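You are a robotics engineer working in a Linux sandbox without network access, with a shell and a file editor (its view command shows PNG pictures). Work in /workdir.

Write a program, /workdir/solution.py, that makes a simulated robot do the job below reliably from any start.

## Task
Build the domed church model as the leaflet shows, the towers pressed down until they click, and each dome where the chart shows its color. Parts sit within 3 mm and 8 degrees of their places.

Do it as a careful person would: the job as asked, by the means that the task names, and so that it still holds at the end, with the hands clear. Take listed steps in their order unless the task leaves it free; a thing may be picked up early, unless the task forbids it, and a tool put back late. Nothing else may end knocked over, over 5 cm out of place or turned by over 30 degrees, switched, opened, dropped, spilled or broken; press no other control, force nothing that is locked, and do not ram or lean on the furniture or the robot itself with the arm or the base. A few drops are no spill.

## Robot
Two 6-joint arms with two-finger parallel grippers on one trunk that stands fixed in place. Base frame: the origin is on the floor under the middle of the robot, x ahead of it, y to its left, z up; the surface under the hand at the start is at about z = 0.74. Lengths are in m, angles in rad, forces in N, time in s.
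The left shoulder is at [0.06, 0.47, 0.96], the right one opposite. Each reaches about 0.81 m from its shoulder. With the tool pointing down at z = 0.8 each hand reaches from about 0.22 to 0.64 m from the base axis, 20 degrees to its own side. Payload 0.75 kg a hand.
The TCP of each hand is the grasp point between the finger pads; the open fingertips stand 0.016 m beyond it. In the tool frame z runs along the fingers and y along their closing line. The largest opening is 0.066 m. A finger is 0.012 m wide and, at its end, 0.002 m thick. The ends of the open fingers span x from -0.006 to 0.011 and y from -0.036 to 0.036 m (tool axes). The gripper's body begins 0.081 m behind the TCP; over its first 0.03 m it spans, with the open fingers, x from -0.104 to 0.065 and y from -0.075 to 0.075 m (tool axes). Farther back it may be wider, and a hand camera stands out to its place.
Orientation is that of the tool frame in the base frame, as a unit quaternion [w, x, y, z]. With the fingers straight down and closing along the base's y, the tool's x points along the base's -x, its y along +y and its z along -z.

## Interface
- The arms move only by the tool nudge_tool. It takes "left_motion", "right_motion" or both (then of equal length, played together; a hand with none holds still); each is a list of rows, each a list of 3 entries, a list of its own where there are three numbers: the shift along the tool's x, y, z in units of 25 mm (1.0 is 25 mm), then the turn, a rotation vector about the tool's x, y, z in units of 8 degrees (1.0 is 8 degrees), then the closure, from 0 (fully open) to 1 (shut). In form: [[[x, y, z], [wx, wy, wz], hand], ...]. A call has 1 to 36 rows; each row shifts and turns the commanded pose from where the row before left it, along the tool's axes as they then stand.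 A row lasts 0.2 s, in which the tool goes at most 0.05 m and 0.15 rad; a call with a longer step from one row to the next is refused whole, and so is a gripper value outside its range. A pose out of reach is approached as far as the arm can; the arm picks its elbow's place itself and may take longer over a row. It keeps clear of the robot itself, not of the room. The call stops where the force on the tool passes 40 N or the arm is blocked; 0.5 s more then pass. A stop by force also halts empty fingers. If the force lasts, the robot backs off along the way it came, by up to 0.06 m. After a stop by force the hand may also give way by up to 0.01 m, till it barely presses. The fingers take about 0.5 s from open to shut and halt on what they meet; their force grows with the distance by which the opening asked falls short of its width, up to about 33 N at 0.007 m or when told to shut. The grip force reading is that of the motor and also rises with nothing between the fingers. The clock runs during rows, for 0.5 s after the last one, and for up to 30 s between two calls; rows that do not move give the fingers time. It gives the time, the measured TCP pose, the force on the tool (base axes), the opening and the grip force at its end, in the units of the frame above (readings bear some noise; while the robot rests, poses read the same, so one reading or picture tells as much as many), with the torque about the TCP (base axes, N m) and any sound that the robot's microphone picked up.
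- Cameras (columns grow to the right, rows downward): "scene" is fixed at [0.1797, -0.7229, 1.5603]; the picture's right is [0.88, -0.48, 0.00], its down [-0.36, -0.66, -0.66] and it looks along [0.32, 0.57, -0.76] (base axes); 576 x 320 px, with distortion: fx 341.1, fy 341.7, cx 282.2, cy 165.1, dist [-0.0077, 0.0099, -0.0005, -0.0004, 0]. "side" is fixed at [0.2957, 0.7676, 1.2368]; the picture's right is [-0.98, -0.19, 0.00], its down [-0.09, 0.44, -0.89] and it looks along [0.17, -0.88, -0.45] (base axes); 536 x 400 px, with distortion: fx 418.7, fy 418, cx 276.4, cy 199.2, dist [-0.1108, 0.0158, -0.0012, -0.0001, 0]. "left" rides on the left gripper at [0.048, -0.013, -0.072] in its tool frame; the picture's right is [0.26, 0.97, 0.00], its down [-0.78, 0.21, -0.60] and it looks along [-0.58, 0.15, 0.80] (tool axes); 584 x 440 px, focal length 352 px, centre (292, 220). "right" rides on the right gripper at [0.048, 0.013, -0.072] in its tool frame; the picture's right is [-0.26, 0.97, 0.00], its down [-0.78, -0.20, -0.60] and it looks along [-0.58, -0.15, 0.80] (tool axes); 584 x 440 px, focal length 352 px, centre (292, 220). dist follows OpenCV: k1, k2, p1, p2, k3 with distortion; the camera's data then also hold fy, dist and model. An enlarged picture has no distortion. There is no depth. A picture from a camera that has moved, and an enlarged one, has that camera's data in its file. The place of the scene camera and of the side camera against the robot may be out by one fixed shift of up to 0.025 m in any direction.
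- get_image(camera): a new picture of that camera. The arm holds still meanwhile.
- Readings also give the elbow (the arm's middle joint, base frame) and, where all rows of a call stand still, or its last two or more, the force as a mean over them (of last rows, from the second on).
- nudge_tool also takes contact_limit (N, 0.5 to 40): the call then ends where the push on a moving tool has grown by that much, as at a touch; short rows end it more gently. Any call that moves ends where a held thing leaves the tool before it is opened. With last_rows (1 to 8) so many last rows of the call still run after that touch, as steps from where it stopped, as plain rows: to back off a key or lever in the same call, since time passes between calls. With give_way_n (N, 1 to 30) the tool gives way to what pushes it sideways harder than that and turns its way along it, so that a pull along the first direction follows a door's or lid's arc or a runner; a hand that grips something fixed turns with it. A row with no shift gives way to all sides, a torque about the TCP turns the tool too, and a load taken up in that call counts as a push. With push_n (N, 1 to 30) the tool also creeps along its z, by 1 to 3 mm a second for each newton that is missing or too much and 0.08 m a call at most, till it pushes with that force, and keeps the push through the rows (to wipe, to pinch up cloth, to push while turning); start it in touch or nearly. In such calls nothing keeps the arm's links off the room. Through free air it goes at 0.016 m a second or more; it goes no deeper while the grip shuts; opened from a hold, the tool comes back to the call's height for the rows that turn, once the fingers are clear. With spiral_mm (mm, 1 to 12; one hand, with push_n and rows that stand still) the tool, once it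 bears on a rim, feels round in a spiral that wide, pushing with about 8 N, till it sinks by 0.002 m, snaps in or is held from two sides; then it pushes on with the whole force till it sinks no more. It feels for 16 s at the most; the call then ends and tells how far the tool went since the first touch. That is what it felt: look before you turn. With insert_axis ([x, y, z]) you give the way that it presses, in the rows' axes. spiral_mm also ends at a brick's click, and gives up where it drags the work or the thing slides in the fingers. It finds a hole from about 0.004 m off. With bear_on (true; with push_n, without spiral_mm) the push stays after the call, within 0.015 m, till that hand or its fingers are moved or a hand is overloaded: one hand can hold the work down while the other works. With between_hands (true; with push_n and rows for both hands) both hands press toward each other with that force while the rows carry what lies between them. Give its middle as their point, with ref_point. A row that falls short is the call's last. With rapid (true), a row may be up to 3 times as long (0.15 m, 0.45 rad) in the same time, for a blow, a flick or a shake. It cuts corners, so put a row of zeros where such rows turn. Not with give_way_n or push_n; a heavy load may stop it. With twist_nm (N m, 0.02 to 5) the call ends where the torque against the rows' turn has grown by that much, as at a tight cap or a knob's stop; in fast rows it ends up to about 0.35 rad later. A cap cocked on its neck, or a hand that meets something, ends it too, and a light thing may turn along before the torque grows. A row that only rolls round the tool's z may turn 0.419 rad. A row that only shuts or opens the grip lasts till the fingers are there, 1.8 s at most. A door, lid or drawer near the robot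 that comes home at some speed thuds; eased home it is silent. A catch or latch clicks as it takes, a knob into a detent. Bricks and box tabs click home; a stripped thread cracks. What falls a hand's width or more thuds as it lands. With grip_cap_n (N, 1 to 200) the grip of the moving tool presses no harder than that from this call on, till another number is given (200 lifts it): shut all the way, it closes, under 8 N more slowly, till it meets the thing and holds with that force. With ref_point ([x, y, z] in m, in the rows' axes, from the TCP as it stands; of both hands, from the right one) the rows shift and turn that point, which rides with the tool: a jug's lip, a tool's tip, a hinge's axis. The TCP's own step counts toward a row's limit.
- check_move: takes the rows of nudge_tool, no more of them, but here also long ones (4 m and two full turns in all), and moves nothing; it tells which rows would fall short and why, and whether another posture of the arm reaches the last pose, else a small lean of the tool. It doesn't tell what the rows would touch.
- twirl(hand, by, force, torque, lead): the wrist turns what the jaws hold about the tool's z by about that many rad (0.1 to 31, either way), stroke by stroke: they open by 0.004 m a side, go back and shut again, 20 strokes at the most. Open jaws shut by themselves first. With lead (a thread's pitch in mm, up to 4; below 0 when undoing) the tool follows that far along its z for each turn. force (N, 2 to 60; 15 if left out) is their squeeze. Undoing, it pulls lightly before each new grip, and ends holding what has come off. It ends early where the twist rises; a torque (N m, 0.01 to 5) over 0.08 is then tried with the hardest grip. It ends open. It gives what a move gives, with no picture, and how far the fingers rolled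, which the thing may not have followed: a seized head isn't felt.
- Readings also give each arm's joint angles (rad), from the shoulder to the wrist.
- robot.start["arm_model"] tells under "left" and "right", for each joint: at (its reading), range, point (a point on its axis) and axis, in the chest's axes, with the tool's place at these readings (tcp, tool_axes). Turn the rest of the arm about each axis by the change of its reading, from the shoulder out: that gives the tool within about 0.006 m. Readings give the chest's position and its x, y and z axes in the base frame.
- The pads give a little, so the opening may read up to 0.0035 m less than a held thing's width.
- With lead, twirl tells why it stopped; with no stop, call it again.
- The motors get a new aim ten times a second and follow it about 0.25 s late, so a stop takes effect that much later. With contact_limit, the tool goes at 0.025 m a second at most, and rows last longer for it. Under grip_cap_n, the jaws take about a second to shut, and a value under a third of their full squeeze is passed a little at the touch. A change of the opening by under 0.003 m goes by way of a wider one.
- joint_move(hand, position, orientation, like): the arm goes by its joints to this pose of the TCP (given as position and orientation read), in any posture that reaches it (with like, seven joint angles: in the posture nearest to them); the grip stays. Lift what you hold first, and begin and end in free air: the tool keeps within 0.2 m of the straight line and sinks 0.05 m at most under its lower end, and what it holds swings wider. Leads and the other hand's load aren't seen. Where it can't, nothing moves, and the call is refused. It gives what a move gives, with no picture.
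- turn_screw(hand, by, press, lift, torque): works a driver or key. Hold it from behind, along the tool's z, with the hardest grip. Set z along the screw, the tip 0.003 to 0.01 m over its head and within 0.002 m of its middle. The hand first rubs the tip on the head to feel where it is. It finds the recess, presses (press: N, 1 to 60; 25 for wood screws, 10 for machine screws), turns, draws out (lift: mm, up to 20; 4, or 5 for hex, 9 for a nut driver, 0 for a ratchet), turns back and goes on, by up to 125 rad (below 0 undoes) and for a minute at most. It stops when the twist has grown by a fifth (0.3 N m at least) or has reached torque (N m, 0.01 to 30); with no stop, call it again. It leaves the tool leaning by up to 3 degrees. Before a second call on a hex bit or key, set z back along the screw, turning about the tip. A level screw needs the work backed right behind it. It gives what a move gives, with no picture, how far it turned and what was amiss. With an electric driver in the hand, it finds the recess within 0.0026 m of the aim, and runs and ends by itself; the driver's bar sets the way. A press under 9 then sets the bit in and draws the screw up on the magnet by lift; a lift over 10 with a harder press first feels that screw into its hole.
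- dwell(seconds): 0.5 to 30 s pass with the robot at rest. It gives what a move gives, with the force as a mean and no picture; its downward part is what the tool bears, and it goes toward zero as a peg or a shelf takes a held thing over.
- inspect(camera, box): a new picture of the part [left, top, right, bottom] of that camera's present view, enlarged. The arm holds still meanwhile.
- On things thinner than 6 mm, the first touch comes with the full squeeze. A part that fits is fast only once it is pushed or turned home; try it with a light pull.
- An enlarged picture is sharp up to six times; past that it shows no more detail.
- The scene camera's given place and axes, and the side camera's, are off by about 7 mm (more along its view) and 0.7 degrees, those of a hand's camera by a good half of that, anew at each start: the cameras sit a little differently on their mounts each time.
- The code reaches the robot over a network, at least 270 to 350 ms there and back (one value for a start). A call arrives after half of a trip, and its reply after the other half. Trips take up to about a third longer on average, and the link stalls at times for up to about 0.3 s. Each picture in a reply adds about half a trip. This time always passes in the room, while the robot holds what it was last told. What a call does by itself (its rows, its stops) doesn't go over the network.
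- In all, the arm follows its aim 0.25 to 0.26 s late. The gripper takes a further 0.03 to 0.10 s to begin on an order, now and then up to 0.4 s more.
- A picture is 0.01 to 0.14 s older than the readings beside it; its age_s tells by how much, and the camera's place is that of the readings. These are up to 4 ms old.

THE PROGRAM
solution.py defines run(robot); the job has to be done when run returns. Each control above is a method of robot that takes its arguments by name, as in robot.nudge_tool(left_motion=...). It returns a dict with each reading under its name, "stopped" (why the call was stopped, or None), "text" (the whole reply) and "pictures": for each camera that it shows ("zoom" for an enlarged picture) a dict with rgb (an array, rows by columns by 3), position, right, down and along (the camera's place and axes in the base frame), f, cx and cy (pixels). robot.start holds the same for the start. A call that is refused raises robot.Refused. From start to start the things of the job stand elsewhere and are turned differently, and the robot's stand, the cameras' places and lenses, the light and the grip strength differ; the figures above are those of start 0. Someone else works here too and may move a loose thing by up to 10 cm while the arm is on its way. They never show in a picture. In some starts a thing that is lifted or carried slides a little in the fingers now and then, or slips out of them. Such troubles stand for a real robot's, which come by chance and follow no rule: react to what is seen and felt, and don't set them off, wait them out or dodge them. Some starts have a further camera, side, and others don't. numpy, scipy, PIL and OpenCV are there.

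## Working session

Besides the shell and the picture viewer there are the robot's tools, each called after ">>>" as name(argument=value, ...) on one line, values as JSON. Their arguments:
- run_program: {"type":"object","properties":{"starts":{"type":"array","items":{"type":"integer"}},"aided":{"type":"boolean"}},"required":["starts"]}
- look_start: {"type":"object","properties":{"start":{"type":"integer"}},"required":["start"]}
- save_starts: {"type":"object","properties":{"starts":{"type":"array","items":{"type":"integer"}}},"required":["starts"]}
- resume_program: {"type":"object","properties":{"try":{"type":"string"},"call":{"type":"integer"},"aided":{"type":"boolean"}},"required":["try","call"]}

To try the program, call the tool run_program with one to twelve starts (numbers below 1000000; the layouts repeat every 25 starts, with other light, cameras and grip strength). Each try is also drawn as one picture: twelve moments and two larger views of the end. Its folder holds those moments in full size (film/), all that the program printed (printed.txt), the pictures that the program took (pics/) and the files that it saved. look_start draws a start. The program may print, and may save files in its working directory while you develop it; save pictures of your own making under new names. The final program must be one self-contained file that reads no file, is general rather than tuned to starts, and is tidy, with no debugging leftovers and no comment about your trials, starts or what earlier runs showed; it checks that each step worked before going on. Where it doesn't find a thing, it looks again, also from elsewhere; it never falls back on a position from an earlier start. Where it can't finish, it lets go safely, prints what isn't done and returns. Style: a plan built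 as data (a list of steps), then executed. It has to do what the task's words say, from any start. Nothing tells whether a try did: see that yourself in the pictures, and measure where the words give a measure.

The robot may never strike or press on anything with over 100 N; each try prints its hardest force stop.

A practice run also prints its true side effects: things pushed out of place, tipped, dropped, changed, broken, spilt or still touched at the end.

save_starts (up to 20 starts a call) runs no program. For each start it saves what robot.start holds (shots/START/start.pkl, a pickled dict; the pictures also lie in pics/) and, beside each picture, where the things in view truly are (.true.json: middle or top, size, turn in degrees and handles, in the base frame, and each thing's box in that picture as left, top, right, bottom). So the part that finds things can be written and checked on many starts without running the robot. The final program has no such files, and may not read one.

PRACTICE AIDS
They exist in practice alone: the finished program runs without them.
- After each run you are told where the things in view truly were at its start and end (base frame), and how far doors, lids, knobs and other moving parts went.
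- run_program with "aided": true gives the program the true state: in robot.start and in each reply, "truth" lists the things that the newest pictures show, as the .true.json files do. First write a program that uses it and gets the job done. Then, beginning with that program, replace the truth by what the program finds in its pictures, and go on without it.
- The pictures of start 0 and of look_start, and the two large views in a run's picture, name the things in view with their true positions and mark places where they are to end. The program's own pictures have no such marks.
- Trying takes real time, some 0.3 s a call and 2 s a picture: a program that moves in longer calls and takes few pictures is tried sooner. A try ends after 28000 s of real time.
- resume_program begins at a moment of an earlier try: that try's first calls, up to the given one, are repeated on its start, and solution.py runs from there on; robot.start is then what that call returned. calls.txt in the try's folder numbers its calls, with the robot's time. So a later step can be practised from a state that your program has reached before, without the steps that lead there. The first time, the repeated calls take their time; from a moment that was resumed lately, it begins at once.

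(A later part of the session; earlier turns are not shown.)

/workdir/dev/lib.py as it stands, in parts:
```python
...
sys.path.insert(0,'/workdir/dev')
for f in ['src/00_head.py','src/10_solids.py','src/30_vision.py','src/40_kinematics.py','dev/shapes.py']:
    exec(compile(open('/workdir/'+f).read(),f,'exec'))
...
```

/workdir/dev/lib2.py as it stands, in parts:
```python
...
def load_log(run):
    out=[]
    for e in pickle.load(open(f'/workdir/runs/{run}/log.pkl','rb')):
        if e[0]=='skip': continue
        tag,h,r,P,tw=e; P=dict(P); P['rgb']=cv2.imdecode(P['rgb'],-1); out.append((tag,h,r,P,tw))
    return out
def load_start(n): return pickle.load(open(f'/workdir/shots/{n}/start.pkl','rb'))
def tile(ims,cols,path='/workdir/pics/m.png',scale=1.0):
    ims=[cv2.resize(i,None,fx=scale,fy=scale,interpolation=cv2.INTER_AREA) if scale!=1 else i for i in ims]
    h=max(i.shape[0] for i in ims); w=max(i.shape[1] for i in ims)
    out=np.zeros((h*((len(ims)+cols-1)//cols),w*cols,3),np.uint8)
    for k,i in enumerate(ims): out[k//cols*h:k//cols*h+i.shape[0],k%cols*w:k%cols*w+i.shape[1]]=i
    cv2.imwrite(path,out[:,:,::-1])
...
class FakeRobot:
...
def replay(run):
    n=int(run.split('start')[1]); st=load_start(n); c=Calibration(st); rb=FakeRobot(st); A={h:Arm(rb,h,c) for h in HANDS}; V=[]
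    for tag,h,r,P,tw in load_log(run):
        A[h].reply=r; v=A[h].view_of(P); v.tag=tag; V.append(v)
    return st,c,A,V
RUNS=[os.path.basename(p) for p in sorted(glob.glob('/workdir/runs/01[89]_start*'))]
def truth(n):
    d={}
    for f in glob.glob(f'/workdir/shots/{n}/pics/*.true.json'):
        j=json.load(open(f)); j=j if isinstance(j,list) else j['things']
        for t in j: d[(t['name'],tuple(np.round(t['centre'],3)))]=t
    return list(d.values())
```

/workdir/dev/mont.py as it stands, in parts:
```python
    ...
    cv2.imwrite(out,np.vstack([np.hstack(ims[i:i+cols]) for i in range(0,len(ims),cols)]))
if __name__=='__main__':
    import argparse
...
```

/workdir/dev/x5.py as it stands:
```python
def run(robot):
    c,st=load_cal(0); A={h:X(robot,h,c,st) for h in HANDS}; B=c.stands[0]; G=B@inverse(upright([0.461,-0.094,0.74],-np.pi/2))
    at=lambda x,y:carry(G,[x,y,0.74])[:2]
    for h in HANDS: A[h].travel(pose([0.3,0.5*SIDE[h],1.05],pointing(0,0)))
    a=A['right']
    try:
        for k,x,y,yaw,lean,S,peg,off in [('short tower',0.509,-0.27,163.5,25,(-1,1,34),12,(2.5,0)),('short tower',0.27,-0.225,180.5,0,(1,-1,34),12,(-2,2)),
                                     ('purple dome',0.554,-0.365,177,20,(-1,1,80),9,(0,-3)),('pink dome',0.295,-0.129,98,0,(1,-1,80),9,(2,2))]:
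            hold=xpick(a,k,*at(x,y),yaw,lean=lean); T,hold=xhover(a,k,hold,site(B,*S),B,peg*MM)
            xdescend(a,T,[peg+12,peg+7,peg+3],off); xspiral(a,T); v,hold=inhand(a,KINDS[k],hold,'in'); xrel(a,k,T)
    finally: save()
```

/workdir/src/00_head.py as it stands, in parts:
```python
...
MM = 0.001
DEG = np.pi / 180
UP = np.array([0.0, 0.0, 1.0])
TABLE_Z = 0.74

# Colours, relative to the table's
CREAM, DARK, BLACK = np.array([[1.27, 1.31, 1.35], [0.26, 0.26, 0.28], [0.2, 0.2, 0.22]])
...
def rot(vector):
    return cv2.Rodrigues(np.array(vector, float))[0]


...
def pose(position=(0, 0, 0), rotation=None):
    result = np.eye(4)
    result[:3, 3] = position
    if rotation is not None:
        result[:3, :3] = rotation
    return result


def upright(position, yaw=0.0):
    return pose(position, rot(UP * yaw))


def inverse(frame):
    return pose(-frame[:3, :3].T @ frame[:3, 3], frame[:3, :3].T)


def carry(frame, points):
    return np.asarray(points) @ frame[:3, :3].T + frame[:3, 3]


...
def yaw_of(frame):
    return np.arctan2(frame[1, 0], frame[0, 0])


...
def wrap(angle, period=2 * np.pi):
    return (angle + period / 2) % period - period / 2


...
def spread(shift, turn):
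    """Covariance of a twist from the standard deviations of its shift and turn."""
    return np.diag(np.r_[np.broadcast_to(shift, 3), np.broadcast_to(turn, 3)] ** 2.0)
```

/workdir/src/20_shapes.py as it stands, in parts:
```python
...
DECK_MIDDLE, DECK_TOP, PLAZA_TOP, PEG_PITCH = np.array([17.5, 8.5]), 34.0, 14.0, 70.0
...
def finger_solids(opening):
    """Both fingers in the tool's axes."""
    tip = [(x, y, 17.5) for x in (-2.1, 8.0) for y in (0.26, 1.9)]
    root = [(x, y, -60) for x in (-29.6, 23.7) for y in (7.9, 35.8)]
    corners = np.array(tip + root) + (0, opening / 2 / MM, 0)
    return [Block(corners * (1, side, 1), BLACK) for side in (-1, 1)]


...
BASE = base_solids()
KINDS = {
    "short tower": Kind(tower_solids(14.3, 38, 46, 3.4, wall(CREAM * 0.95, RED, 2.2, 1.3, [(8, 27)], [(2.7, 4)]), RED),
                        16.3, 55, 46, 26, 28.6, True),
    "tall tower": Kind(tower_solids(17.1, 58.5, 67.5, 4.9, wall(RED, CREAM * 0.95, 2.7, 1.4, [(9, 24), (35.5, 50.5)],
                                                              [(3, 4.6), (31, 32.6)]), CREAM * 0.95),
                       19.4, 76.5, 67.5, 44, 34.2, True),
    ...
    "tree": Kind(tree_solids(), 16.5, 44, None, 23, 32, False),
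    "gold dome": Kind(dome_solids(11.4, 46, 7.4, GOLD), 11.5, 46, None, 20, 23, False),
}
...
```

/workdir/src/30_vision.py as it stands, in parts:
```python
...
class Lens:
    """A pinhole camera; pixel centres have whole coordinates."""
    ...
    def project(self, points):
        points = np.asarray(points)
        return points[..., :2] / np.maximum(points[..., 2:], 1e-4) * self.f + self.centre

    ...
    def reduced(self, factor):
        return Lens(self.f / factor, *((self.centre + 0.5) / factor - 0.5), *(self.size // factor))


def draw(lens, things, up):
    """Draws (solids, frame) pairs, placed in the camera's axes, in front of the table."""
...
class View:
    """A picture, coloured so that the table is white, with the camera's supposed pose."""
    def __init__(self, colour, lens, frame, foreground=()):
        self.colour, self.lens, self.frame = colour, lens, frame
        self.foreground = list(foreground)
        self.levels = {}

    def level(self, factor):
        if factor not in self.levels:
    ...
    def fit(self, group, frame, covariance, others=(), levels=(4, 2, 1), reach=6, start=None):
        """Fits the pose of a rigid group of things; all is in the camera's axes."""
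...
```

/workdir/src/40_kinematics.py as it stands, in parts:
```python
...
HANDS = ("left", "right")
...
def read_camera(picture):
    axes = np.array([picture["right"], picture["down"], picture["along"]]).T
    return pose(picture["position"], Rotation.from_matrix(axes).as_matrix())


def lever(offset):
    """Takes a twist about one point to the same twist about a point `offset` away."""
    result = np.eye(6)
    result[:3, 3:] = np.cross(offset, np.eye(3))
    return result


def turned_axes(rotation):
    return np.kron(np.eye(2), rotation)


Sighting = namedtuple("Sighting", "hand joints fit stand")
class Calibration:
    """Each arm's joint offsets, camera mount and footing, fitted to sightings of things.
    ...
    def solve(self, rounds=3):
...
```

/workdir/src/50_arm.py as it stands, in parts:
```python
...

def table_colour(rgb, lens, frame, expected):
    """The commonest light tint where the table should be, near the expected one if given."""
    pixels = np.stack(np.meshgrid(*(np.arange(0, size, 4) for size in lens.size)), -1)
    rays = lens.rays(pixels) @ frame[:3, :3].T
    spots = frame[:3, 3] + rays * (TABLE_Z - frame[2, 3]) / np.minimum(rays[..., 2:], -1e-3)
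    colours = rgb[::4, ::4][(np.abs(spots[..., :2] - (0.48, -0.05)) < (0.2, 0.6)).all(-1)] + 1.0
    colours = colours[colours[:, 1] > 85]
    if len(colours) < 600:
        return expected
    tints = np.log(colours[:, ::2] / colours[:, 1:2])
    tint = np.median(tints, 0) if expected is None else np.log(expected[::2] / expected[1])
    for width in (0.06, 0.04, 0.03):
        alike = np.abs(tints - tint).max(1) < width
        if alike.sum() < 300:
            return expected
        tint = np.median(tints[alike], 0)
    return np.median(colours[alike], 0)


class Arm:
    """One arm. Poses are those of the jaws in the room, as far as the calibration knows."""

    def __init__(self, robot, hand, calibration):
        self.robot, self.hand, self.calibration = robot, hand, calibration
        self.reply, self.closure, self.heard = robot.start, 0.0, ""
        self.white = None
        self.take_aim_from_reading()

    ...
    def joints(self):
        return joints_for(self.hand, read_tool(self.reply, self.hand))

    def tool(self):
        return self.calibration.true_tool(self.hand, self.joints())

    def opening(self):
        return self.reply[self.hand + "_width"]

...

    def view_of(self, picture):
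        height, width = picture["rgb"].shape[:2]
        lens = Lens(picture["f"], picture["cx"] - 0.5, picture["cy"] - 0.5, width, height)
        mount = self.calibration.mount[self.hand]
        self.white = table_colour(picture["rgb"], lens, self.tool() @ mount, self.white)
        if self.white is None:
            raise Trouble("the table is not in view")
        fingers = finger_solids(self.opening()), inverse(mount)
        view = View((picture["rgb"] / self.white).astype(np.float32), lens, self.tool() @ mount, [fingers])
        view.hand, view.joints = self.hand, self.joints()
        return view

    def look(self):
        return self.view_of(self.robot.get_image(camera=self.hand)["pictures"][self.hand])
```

View /workdir/pics/m.png

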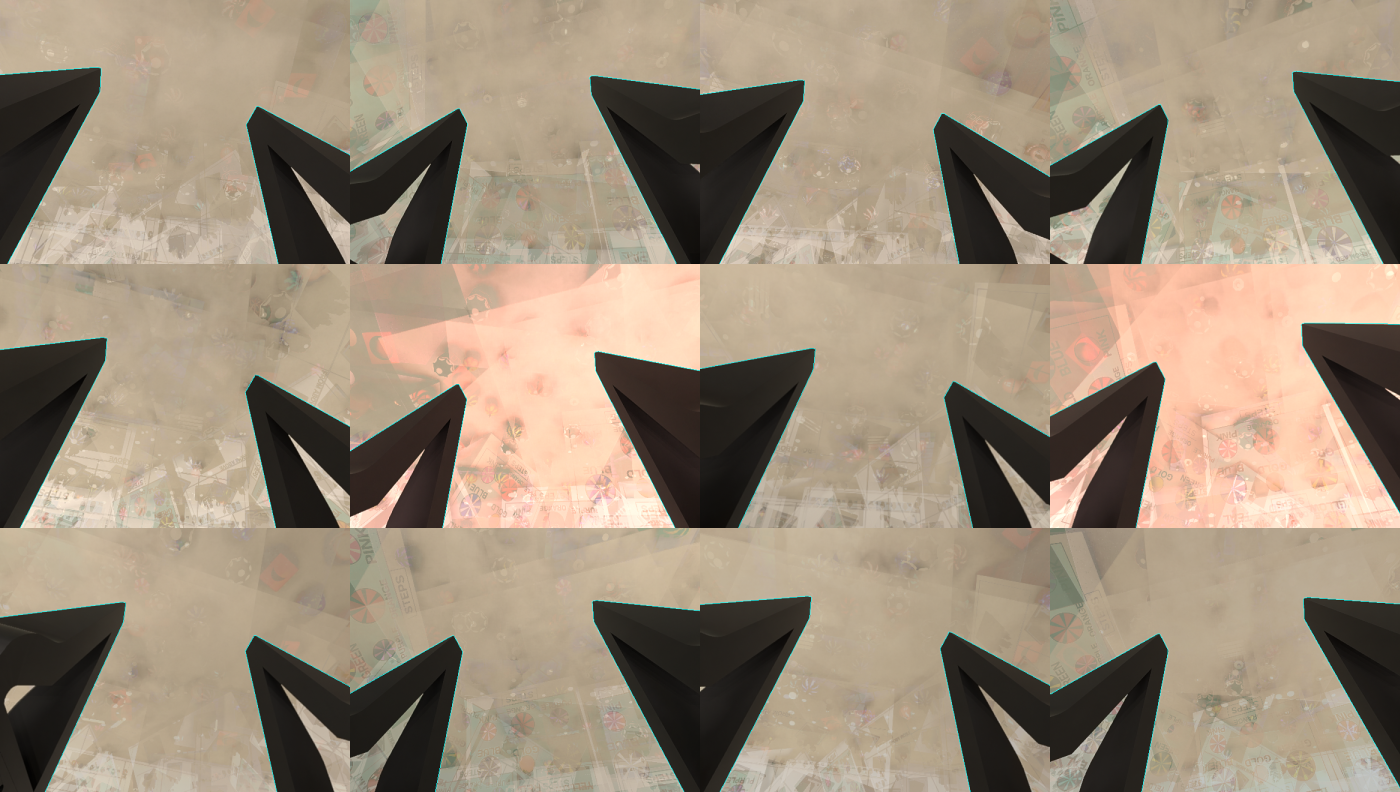

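```bash
cd /workdir; python - <<'E'
exec(open('dev/lib2.py').read())
for run in RUNS[1:4]:
    st,c,A,V=replay(run); L=load_log(run)
    for h in HANDS:
        out=[]
        for v,(tag,hh,r,P,tw) in zip(V,L):
            if hh!=h: continue
            ref=A['left'].white
            w=table_colour(P['rgb'],v.lens,v.frame,ref)
            fin=np.median(P['rgb'][300:330,5:40].reshape(-1,3),0) if h=='left' else np.median(P['rgb'][300:330,-40:-5].reshape(-1,3),0)
            out.append('%d(%.2f %.2f)f%d'%(w[1],w[0]/w[1],w[2]/w[1],fin[1]))
        print(run,h,' '.join(out))
E
```

```text
018_start1 left 187(1.11 0.82)f40 157(1.11 0.82)f32 168(1.11 0.83)f18 146(1.11 0.82)f20 162(1.11 0.81)f30 147(1.11 0.80)f26 159(1.11 0.81)f31 153(1.11 0.81)f31 156(1.12 0.81)f11 159(1.11 0.81)f13
018_start1 right 171(1.12 0.80)f22 173(1.12 0.80)f25 169(1.12 0.80)f33 162(1.12 0.80)f27 171(1.12 0.80)f21 158(1.12 0.80)f23 171(1.12 0.80)f22 160(1.12 0.81)f20 154(1.12 0.80)f12 157(1.12 0.80)f24 160(1.12 0.79)f19 157(1.12 0.80)f13 168(1.12 0.80)f13 163(1.12 0.80)f38 156(1.13 0.79)f24 163(1.12 0.79)f30
019_start15 left 155(1.13 0.83)f24 134(1.13 0.82)f25 152(1.13 0.84)f17 142(1.14 0.82)f12 140(1.14 0.81)f23 156(1.13 0.81)f24 163(1.13 0.83)f30 159(1.13 0.83)f29 161(1.14 0.83)f15 148(1.14 0.82)f14 162(1.14 0.82)f17 152(1.13 0.82)f8 144(1.14 0.82)f7 145(1.14 0.82)f19
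019_start15 right 179(1.11 0.85)f26 165(1.12 0.84)f24 158(1.11 0.84)f22 167(1.12 0.84)f13 165(1.12 0.85)f13 159(1.12 0.84)f15 175(1.12 0.85)f16 170(1.12 0.84)f11 163(1.12 0.84)f6 164(1.12 0.84)f8
019_start18 left 201(1.11 0.84)f33 181(1.12 0.84)f28 201(1.11 0.84)f34 204(1.12 0.84)f37 202(1.12 0.83)f35 196(1.12 0.83)f29 184(1.12 0.83)f31 187(1.12 0.83)f33 203(1.11 0.83)f33 200(1.11 0.83)f38 203(1.12 0.83)f37 200(1.12 0.83)f36 193(1.12 0.83)f35
019_start18 right 207(1.09 0.87)f25 202(1.09 0.87)f30 192(1.10 0.87)f27 189(1.10 0.87)f30 181(1.10 0.87)f23 188(1.10 0.87)f27 211(1.10 0.87)f34 175(1.10 0.87)f17 180(1.10 0.86)f15 186(1.10 0.87)f18 189(1.10 0.86)f26 182(1.10 0.86)f12 199(1.10 0.86)f17 194(1.10 0.87)f24
```

```bash
cd /workdir; python - <<'E'
s=open('src/50_arm.py').read()
a=s.index('def table_colour'); b=s.index('class Arm:')
s=s[:a]+'''def table_colour(rgb, lens, frame, expected, widths):
    """The commonest colour near the expected one, where the table should be."""
    pixels = np.stack(np.meshgrid(*(np.arange(0, size, 4) for size in lens.size)), -1)
    rays = lens.rays(pixels) @ frame[:3, :3].T
    spots = frame[:3, 3] + rays * (TABLE_Z - frame[2, 3]) / np.minimum(rays[..., 2:], -1e-3)
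    colours = rgb[::4, ::4][(np.abs(spots[..., :2] - (0.48, -0.05)) < (0.2, 0.6)).all(-1)] + 1.0
    colours = colours[colours[:, 1] > 0.55 * expected[1]]
    tints, tint = np.log(colours[:, ::2] / colours[:, 1:2]), np.log(expected[::2] / expected[1])
    for width in widths:
        alike = np.abs(tints - tint).max(1) < width
        if alike.sum() < 300:
            return expected
        tint = np.median(tints[alike], 0)
    return np.median(colours[alike], 0)


def lens_of(picture):
    height, width = picture["rgb"].shape[:2]
    return Lens(picture["f"], picture["cx"] - 0.5, picture["cy"] - 0.5, width, height)


'''+s[b:]
s=s.replace('''        self.white = None
''','''        picture = robot.start["pictures"][hand]
        self.white = table_colour(picture["rgb"], lens_of(picture), read_camera(picture),
                                  TABLE_RGB, (0.12, 0.07, 0.04, 0.03))
''')
a=s.index('    def view_of'); b=s.index('    def look')
s=s[:a]+'''    def view_of(self, picture):
        mount, lens = self.calibration.mount[self.hand], lens_of(picture)
        white = table_colour(picture["rgb"], lens, self.tool() @ mount, self.white, (0.03,))
        fingers = finger_solids(self.opening()), inverse(mount)
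        view = View((picture["rgb"] / white).astype(np.float32), lens, self.tool() @ mount, [fingers])
        view.hand, view.joints = self.hand, self.joints()
        return view

'''+s[b:]
open('src/50_arm.py','w').write(s)
s=open('src/00_head.py').read()
s=s.replace("TABLE_Z = 0.74\n","TABLE_Z = 0.74\nTABLE_RGB = np.array([184.0, 165.0, 137.0])\n")
open('src/00_head.py','w').write(s)
E
python - <<'E'
exec(open('dev/lib2.py').read())
for n in range(40):
    st=load_start(n); c=Calibration(st); rb=FakeRobot(st)
    print(n,*['%d(%.2f %.2f)'%(w[1],w[0]/w[1],w[2]/w[1]) for w in [Arm(rb,h,c).white for h in HANDS]],end=' | ' if n%4<3 else '\n')
E
```

```text
0 165(1.13 0.82) 160(1.14 0.83) | 1 171(1.11 0.81) 175(1.12 0.80) | 2 208(1.08 0.84) 178(1.07 0.85) | 3 181(1.08 0.86) 153(1.08 0.84)
4 179(1.12 0.84) 202(1.10 0.83) | 5 189(1.07 0.85) 187(1.11 0.84) | 6 156(1.06 0.83) 184(1.06 0.86) | 7 165(1.10 0.85) 148(1.11 0.84)
8 157(1.09 0.85) 192(1.08 0.86) | 9 155(1.09 0.86) 161(1.16 0.82) | 10 170(1.11 0.79) 179(1.11 0.82) | 11 169(1.07 0.85) 166(1.05 0.87)
12 157(1.12 0.82) 163(1.16 0.82) | 13 185(1.09 0.88) 153(1.14 0.88) | 14 177(1.16 0.80) 191(1.08 0.84) | 15 146(1.14 0.82) 148(1.11 0.84)
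16 181(1.13 0.78) 202(1.14 0.80) | 17 157(1.07 0.87) 163(1.08 0.88) | 18 175(1.12 0.83) 200(1.10 0.87) | 19 177(1.08 0.85) 167(1.11 0.81)
20 199(1.07 0.86) 192(1.05 0.85) | 21 154(1.08 0.81) 176(1.02 0.86) | 22 181(1.10 0.88) 183(1.13 0.82) | 23 199(1.10 0.83) 192(1.10 0.83)
24 212(1.08 0.82) 207(1.12 0.80) | 25 170(1.11 0.83) 180(1.21 0.81) | 26 168(1.06 0.86) 188(1.05 0.87) | 27 172(1.05 0.87) 186(1.10 0.85)
28 221(1.07 0.86) 205(1.05 0.85) | 29 138(1.07 0.89) 183(1.12 0.85) | 30 211(1.08 0.88) 211(1.02 0.91) | 31 167(1.01 0.89) 175(1.05 0.88)
32 131(1.08 0.87) 160(1.07 0.87) | 33 192(1.11 0.83) 183(1.12 0.83) | 34 205(1.05 0.91) 225(1.00 0.93) | 35 151(1.09 0.85) 172(1.06 0.88)
36 170(1.05 0.85) 187(1.10 0.82) | 37 158(1.09 0.87) 186(1.02 0.91) | 38 143(1.10 0.84) 187(1.09 0.87) | 39 160(1.04 0.88) 159(0.99 0.89)
```

```bash
cd /workdir; sed -i 's/TABLE_RGB = np.array(\[184.0, 165.0, 137.0\])/TABLE_RGB = np.array([180.0, 165.0, 140.0])/' src/00_head.py
python - <<'E'
s=open('src/30_vision.py').read()
s=s.replace('''        self.levels = {}

''','''        self.levels, self.hidden = {}, None

    def sample(self, image, points):
        """The image's values at a grid of points in the room, and which points are in sight."""
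        if self.hidden is None:
            fingers = np.uint8(draw(self.lens.reduced(4), self.foreground, UP).owner >= 0)
            self.hidden = cv2.resize(cv2.dilate(fingers, np.ones((3, 3))), tuple(self.lens.size))
        pixels = self.lens.project(carry(inverse(self.frame), points)).astype(np.float32)
        hidden = cv2.remap(self.hidden, pixels, None, cv2.INTER_NEAREST, borderValue=1)
        return cv2.remap(image, pixels, None, cv2.INTER_LINEAR), hidden == 0

''',1)
open('src/30_vision.py','w').write(s)
E
cat > src/60_survey.py <<'E'
# ---------------------------------------------------------------------------
# Finding the base, and calibrating the arms on it
# ---------------------------------------------------------------------------

CELL = 0.004
MAP_XS, MAP_YS = np.arange(0.1, 1.0, CELL), np.arange(-0.85, 0.75, CELL)
ALONE = np.eye(4)


def map_points(z):
    x, y = np.meshgrid(MAP_XS, MAP_YS, indexing="ij")
    return np.stack([x, y, np.full_like(x, z)], -1)


def fit_in_room(view, group, frame, covariance, others=(), **options):
    """View.fit for a pose, its covariance and the other things given in the room's axes."""
    camera = inverse(view.frame)
    axes = turned_axes(camera[:3, :3])
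    return view.fit(group, camera @ frame, axes @ covariance @ axes.T,
                    [(solids, camera @ place) for solids, place in others], **options)


def find_jaws(views, covariance):
    """The fingers' pose in the camera's axes; they alone stay put from view to view."""
    steady = np.percentile([view.colour for view in views], 80, axis=0).astype(np.float32)
    solids, frame = views[0].foreground[0]
    covariance = lever(frame[:3, 3]) @ covariance @ lever(frame[:3, 3]).T
    return View(steady, views[0].lens, views[0].frame).fit(
        [(solids, ALONE)], frame, covariance, levels=(8, 8, 4, 2, 1, 1))


def find_deck(view):
    """How well, and where, the base's green deck shows in the view, up to quarter turns."""
    colour, seen = view.sample(view.colour, map_points(TABLE_Z + DECK_TOP * MM)[25:190, 80:330])
    red, green, blue = np.moveaxis(colour, -1, 0)
    deck = (red < 0.74 * green) & (blue < 1.15 * green) & (blue > 0.75 * green)
    votes = np.float32(seen * (2 * deck - 1))
    offsets = np.stack(np.meshgrid(*[np.arange(-42, 43) * CELL] * 2, indexing="ij"), -1)
    best = 0, None
    for yaw in np.arange(0, 90, 5) * DEG:
        size = np.abs(offsets @ rot(UP * yaw)[:2, :2]).max(-1)
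        inside, around = size < 0.094, (size > 0.1) & (size < 0.12)
        match = cv2.filter2D(votes, -1, (inside / inside.sum() - around / around.sum()) / 2,
                             borderType=cv2.BORDER_CONSTANT)
        i, j = np.unravel_index(match.argmax(), match.shape)
        if match[i, j] > best[0]:
            best = match[i, j], upright([MAP_XS[25 + i], MAP_YS[80 + j], TABLE_Z], yaw)
    return best


def base_under(deck, yaw):
    return upright(deck[:3, 3], yaw) @ pose(np.r_[-DECK_MIDDLE * MM, 0])
E
python - <<'E'
exec(open('dev/lib2.py').read())
for run in RUNS[:10]:
    st,c,A,V=replay(run); n=int(run.split('start')[1]); b=[t for t in truth(n) if 'base' in t['name']][0]
    t=time.time(); out=[]
    for v in V:
        if v.tag!='survey': continue
        s,D=find_deck(v)
        if s>0.45:
            fs=[fit_in_room(v,[(BASE,ALONE)],base_under(D,yaw_of(D)+k*np.pi/2),spread(15*MM,3*DEG),levels=(4,4,2)) for k in range(4)]
            k=np.argmax([f.score for f in fs]); B=v.frame@fs[k].frame
            out.append('%s %.2f %s d%.0f y%.0f'%(v.hand[0],s,np.sort([round(f.score,2) for f in fs])[::-1][:2],np.linalg.norm(B[:2,3]-b['centre'][:2])*1000,yaw_of(B)/DEG))
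    print(run,{k:b[k] for k in b if 'turn' in k},'%.1fs'%(time.time()-t),' | '.join(out))
E
```

```text
018_start0 {} 0.9s l 0.58 [0.6  0.31] d13 y-88 | r 0.83 [0.66 0.51] d17 y-90 | r 0.58 [0.77 0.59] d19 y-90 | r 0.45 [0.48 0.41] d22 y-90 | r 0.92 [0.6  0.39] d19 y-90
018_start1 {} 1.0s l 0.85 [0.64 0.37] d21 y-93 | l 0.46 [0.67 0.44] d19 y-94 | r 0.91 [0.68 0.52] d20 y-86 | r 0.71 [0.77 0.57] d18 y-86 | r 0.55 [0.56 0.49] d7 y-86 | r 0.90 [0.62 0.38] d28 y-86
019_start15 {} 1.1s l 0.73 [0.62 0.34] d15 y-88 | l 0.93 [0.65 0.34] d13 y-88 | l 0.72 [0.46 0.36] d7 y-88 | l 0.62 [0.49 0.25] d10 y-88 | l 0.89 [0.66 0.36] d3 y-88 | r 0.59 [0.73 0.64] d26 y-90 | r 0.59 [0.6  0.47] d34 y-91
019_start18 {} 1.0s l 0.91 [0.71 0.42] d28 y178 | l 0.52 [0.57 0.29] d31 y179 | l 0.51 [0.57 0.44] d7 y178 | r 0.91 [0.74 0.64] d22 y173 | r 0.64 [0.79 0.76] d16 y173 | r 0.83 [0.74 0.54] d13 y173
019_start2 {} 0.9s l 0.89 [0.73 0.59] d21 y91 | r 0.91 [0.72 0.45] d15 y92 | r 0.82 [0.7  0.41] d13 y92 | r 0.92 [0.72 0.57] d5 y92
019_start24 {} 1.0s l 0.73 [0.68 0.39] d28 y-86 | l 0.53 [0.72 0.47] d36 y-87 | l 0.61 [0.54 0.26] d46 y-86 | r 0.91 [0.73 0.57] d5 y-91 | r 0.73 [0.76 0.6 ] d6 y-91 | r 0.93 [0.65 0.39] d11 y-91
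019_start4 {} 1.0s l 0.80 [0.63 0.32] d28 y-90 | l 0.50 [0.28 0.15] d63 y-86 | l 0.69 [0.55 0.33] d11 y-91 | r 0.71 [0.66 0.59] d54 y-95 | r 0.61 [0.66 0.4 ] d51 y-96 | r 0.64 [0.68 0.42] d5 y-95
019_start5 {} 1.0s l 0.86 [0.63 0.35] d13 y-90 | l 0.70 [0.7  0.41] d9 y-91 | l 0.71 [0.64 0.43] d2 y-90 | r 0.92 [0.72 0.61] d17 y-91 | r 0.74 [0.64 0.5 ] d16 y-92 | r 0.76 [0.64 0.35] d10 y-92
019_start7 {} 1.0s l 0.70 [0.73 0.58] d23 y-2 | l 0.64 [0.62 0.51] d29 y-1 | l 0.52 [0.2  0.15] d85 y-4 | r 0.85 [0.74 0.42] d19 y-3 | r 0.64 [0.81 0.41] d26 y-2 | r 0.88 [0.67 0.44] d29 y-2
019_start9 {} 1.0s l 0.91 [0.64 0.4 ] d16 y178 | l 0.83 [0.64 0.37] d19 y178 | l 0.66 [0.66 0.54] d6 y178 | r 0.76 [0.77 0.63] d46 y173 | r 0.89 [0.74 0.62] d42 y173 | r 0.80 [0.69 0.51] d10 y172
```

```bash
cd /workdir; cat >> src/60_survey.py <<'E'


def bare_table(view):
    """1 where the picture shows the empty table, also in shadow."""
    red, green, blue = np.moveaxis(cv2.GaussianBlur(view.colour, (0, 0), 1.0) + 0.01, -1, 0)
    bare = (np.abs(red / green - 1) < 0.06) & (np.abs(blue / green - 0.985) < 0.065) & (green > 0.5)
    return np.float32(cv2.morphologyEx(np.uint8(bare), cv2.MORPH_OPEN, np.ones((3, 3))))
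E
cat > dev/t_s1.py <<'E'
exec(open('dev/lib2.py').read())
def calib(c,V):
    for h in HANDS:
        vs=[v for v in V if v.hand==h and v.tag=='survey']
        f=find_jaws(vs,spread(6*MM,0.6*DEG)); c.mount[h]=inverse(f.frame); c.mount_prior[h]=c.mount[h],spread(1.5*MM,0.35*DEG)
        for v in V:
            if v.hand==h: v.foreground=[(v.foreground[0][0],f.frame)]; v.frame=c.camera(h,v.joints)
    decks=[(v,*find_deck(v)) for v in V]; decks=sorted([d for d in decks if d[1]>0.55],key=lambda d:-d[1])
    y0=yaw_of(decks[0][2]); fits=[]
    for v,s,D in decks:
        y=y0+wrap(yaw_of(D)-y0,np.pi/2)
        fits.append([fit_in_room(v,[(BASE,ALONE)],base_under(D,y+k*np.pi/2),spread(15*MM,3*DEG),levels=(4,4,2,1)) for k in range(4)])
    k=np.argmax(np.sum([[f.score for f in fs] for fs in fits],0))
    c.stands=[decks[0][0].frame@fits[0][k].frame]
    c.sightings=[Sighting(d[0].hand,d[0].joints,fs[k],0) for d,fs in zip(decks,fits) if fs[k].score>0.4]
    c.solve(6)
    for v in V: v.frame=c.camera(v.hand,v.joints)
    return c.stands[0]
if __name__=='__main__':
  ims=[]
  for run in RUNS[:10]:
    n=int(run.split('start')[1]); T=truth(n); b=[t for t in T if 'base' in t['name']][0]
    for extra in (0,1):
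        st,c,A,V=replay(run); t0=time.time()
        B=calib(c,[v for v in V if extra or v.tag=='survey'])
        V=[v for v in V if v.tag=='survey']; res={h:[] for h in HANDS}
        for t in T:
            k={'short tower':'short tower','model tree':'tree','top dome':'gold dome'}.get(t['name'])
            if not k: continue
            P=upright(np.r_[t['centre'][:2],TABLE_Z]); ps=[]
            for v in V:
                _,seen=v.sample(v.colour,(P[:3,3]+np.array([[[0,0,0],[0,0,0.04]]])))
                if not seen.all(): continue
                f=fit_in_room(v,[(KINDS[k].solids,ALONE)],P,spread([8*MM,8*MM,1*MM],[0.01,0.01,0.3]),levels=(4,2,2,1))
                if f.score>0.3: ps.append((v.frame@f.frame)[:2,3]-P[:2,3])
            if ps: res['left' if P[1,3]>0 else 'right'].append((np.median(ps,0)*1000,np.std(ps,0).max()*1000))
        print(run,extra,len(c.sightings),'B',((B[:2,3]-b['centre'][:2])*1000).round(0),*[' '.join('(%.0f %.0f s%.1f)'%(*m,s) for m,s in res[h])+' |' for h in HANDS])
E
python dev/t_s1.py
```

```text
018_start0 0 4 B [-3. -2.] (-0 2 s1.9) (-1 1 s0.9) (-2 1 s1.1) | (-4 -3 s1.5) (-4 1 s0.5) (-4 -1 s1.5) |
018_start0 1 15 B [-2. -3.] (0 -1 s1.3) (0 -2 s0.6) (-1 -1 s0.8) | (-4 -5 s0.8) (-4 -0 s0.8) (-4 -3 s1.0) |
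018_start1 0 5 B [-3.  1.] (-3 2 s1.6) (-2 2 s1.4) (-3 3 s1.3) | (-4 1 s0.6) (-4 1 s0.9) (-3 2 s1.6) |
018_start1 1 14 B [-3. -1.] (-3 -1 s2.3) (-1 -1 s1.3) (-3 1 s1.6) | (-4 -1 s0.8) (-4 -2 s0.7) (-3 -1 s0.7) |
019_start15 0 6 B [-1. -0.] (-2 1 s2.4) (-2 1 s0.5) (-2 -0 s0.9) | (-1 -2 s0.8) (-1 -2 s0.6) (-1 -1 s1.0) |
019_start15 1 13 B [-2. -0.] (-3 1 s1.8) (-3 0 s0.5) (-2 -0 s0.4) | (-2 -2 s0.9) (-2 -1 s0.9) (-2 -1 s0.6) |
019_start18 0 5 B [-1.  3.] (-4 2 s2.1) (-3 3 s0.9) (-3 2 s1.1) | (1 1 s1.0) (-1 2 s0.6) (-0 2 s1.5) |
019_start18 1 16 B [-1.  2.] (-4 2 s1.8) (-3 2 s1.4) (-3 2 s0.9) | (0 1 s0.3) (-1 1 s0.7) (-1 1 s1.2) |
019_start2 0 4 B [ 1. -2.] (6 -3 s2.0) (4 -1 s1.7) (6 -0 s1.7) | (1 0 s2.6) (0 -3 s1.4) (-0 -1 s1.3) |
019_start2 1 12 B [ 2. -7.] (7 -8 s1.2) (4 -6 s1.3) (5 -5 s0.5) | (0 -3 s1.2) (0 -7 s1.1) (0 -5 s1.5) |
019_start24 0 5 B [ 5. -3.] (6 -3 s1.4) (6 -3 s1.3) (7 -3 s0.9) | (4 -5 s1.7) (3 -4 s0.6) (3 -5 s1.8) |
019_start24 1 14 B [ 3. -2.] (4 -3 s1.3) (4 -2 s1.3) (4 -3 s0.5) | (3 -4 s1.1) (2 -3 s0.8) (2 -3 s1.5) |
019_start4 0 5 B [ 3. -7.] (7 -4 s1.0) (6 -4 s2.3) (6 -4 s2.1) | (-0 -9 s1.3) (-2 -5 s0.6) (-2 -7 s1.7) |
019_start4 1 14 B [ 0. -7.] (4 -4 s0.5) (3 -5 s1.8) (4 -5 s0.6) | (-4 -9 s0.5) (-5 -5 s0.6) (-5 -6 s1.2) |
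019_start5 0 6 B [0. 0.] (-1 0 s1.2) (-1 0 s0.6) | (0 0 s1.6) (-0 -0 s0.5) (-1 1 s0.7) (0 -1 s0.5) |
019_start5 1 16 B [-1. -0.] (-2 -0 s1.1) (-2 -0 s0.6) | (-0 -0 s1.2) (-1 -1 s0.4) (-2 0 s0.7) (-0 -2 s0.4) |
019_start7 0 5 B [3. 7.] (2 8 s1.1) (2 9 s1.6) (1 9 s1.6) | (7 8 s0.2) (6 8 s0.9) (7 7 s0.5) |
019_start7 1 14 B [3. 6.] (2 7 s0.9) (3 7 s0.4) (0 8 s0.6) | (7 8 s0.5) (6 7 s1.2) (6 6 s0.5) |
019_start9 0 6 B [-6. -1.] (-4 1 s1.6) (-4 2 s1.6) (-4 -0 s1.2) | (-7 -1 s0.8) (-6 1 s0.7) (-7 -1 s1.3) |
019_start9 1 14 B [-7. -1.] (-5 1 s1.4) (-5 2 s1.2) (-4 -0 s14.0) | (-7 -1 s0.5) (-6 1 s0.6) (-7 -0 s0.6) |
```

```bash
cd /workdir; cat > dev/t_s2.py <<'E'
exec(open('dev/t_s1.py').read().split("if __name__")[0])
import matplotlib; matplotlib.use('Agg'); import matplotlib.cm as cm
ims=[]
for run in RUNS[:6]:
    n=int(run.split('start')[1]); st,c,A,V=replay(run); V=[v for v in V if v.tag=='survey']; B=calib(c,V); t0=time.time()
    bare=[bare_table(v) for v in V]
    H=np.full((len(MAP_XS),len(MAP_YS)),0.3); votes=0
    for z in (0.25,0.2,0.16,0.13,0.1,0.08,0.06,0.045,0.032,0.022,0.012,0.0):
        P=map_points(TABLE_Z+z); S=[v.sample(b,P) for v,b in zip(V,bare)]
        free=sum(b*s for b,s in S); seen=sum(s*1.0 for b,s in S)
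        H[free>0.5]=z
        if z in(0.032,0.022,0.012): votes=votes+(seen-free)/(seen+0.3)/3
    print(time.time()-t0)
    f=lambda a:(cm.viridis(a[::-1,::-1])[...,:3]*255).astype(np.uint8)
    ims+=[f(np.sqrt(H/0.3)),f(votes),f(seen/8)]
tile([cv2.resize(i,None,fx=1.3,fy=1.1) for i in ims],3)
E
python dev/t_s2.py
```

```text
Traceback (most recent call last):
  File "/workdir/dev/t_s2.py", line 2, in <module>
    import matplotlib; matplotlib.use('Agg'); import matplotlib.cm as cm
    ^^^^^^^^^^^^^^^^^
ModuleNotFoundError: No module named 'matplotlib'
```

View /workdir/pics/m.png

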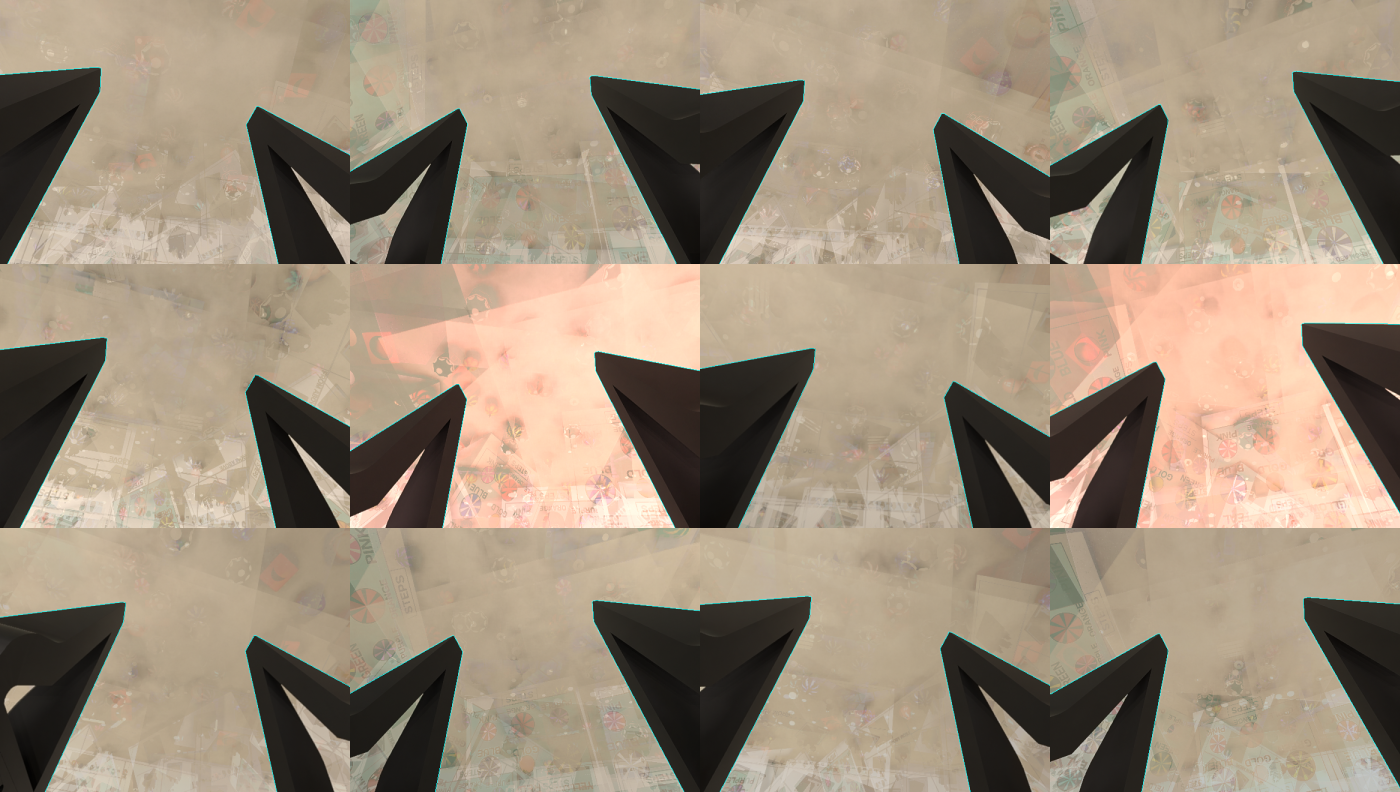

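```bash
cd /workdir; cat >> dev/lib2.py <<'E'
def cmap(a): return cv2.applyColorMap(np.uint8(np.clip(a[::-1,::-1],0,1)*255),cv2.COLORMAP_VIRIDIS)[:,:,::-1]
E
sed -i '/matplotlib/d; s/    f=lambda a.*/    f=cmap/' dev/t_s2.py; python dev/t_s2.py
```

```text
0.5138845443725586
0.5320661067962646
0.49974966049194336
0.5399196147918701
0.5253036022186279
0.5071775913238525
```

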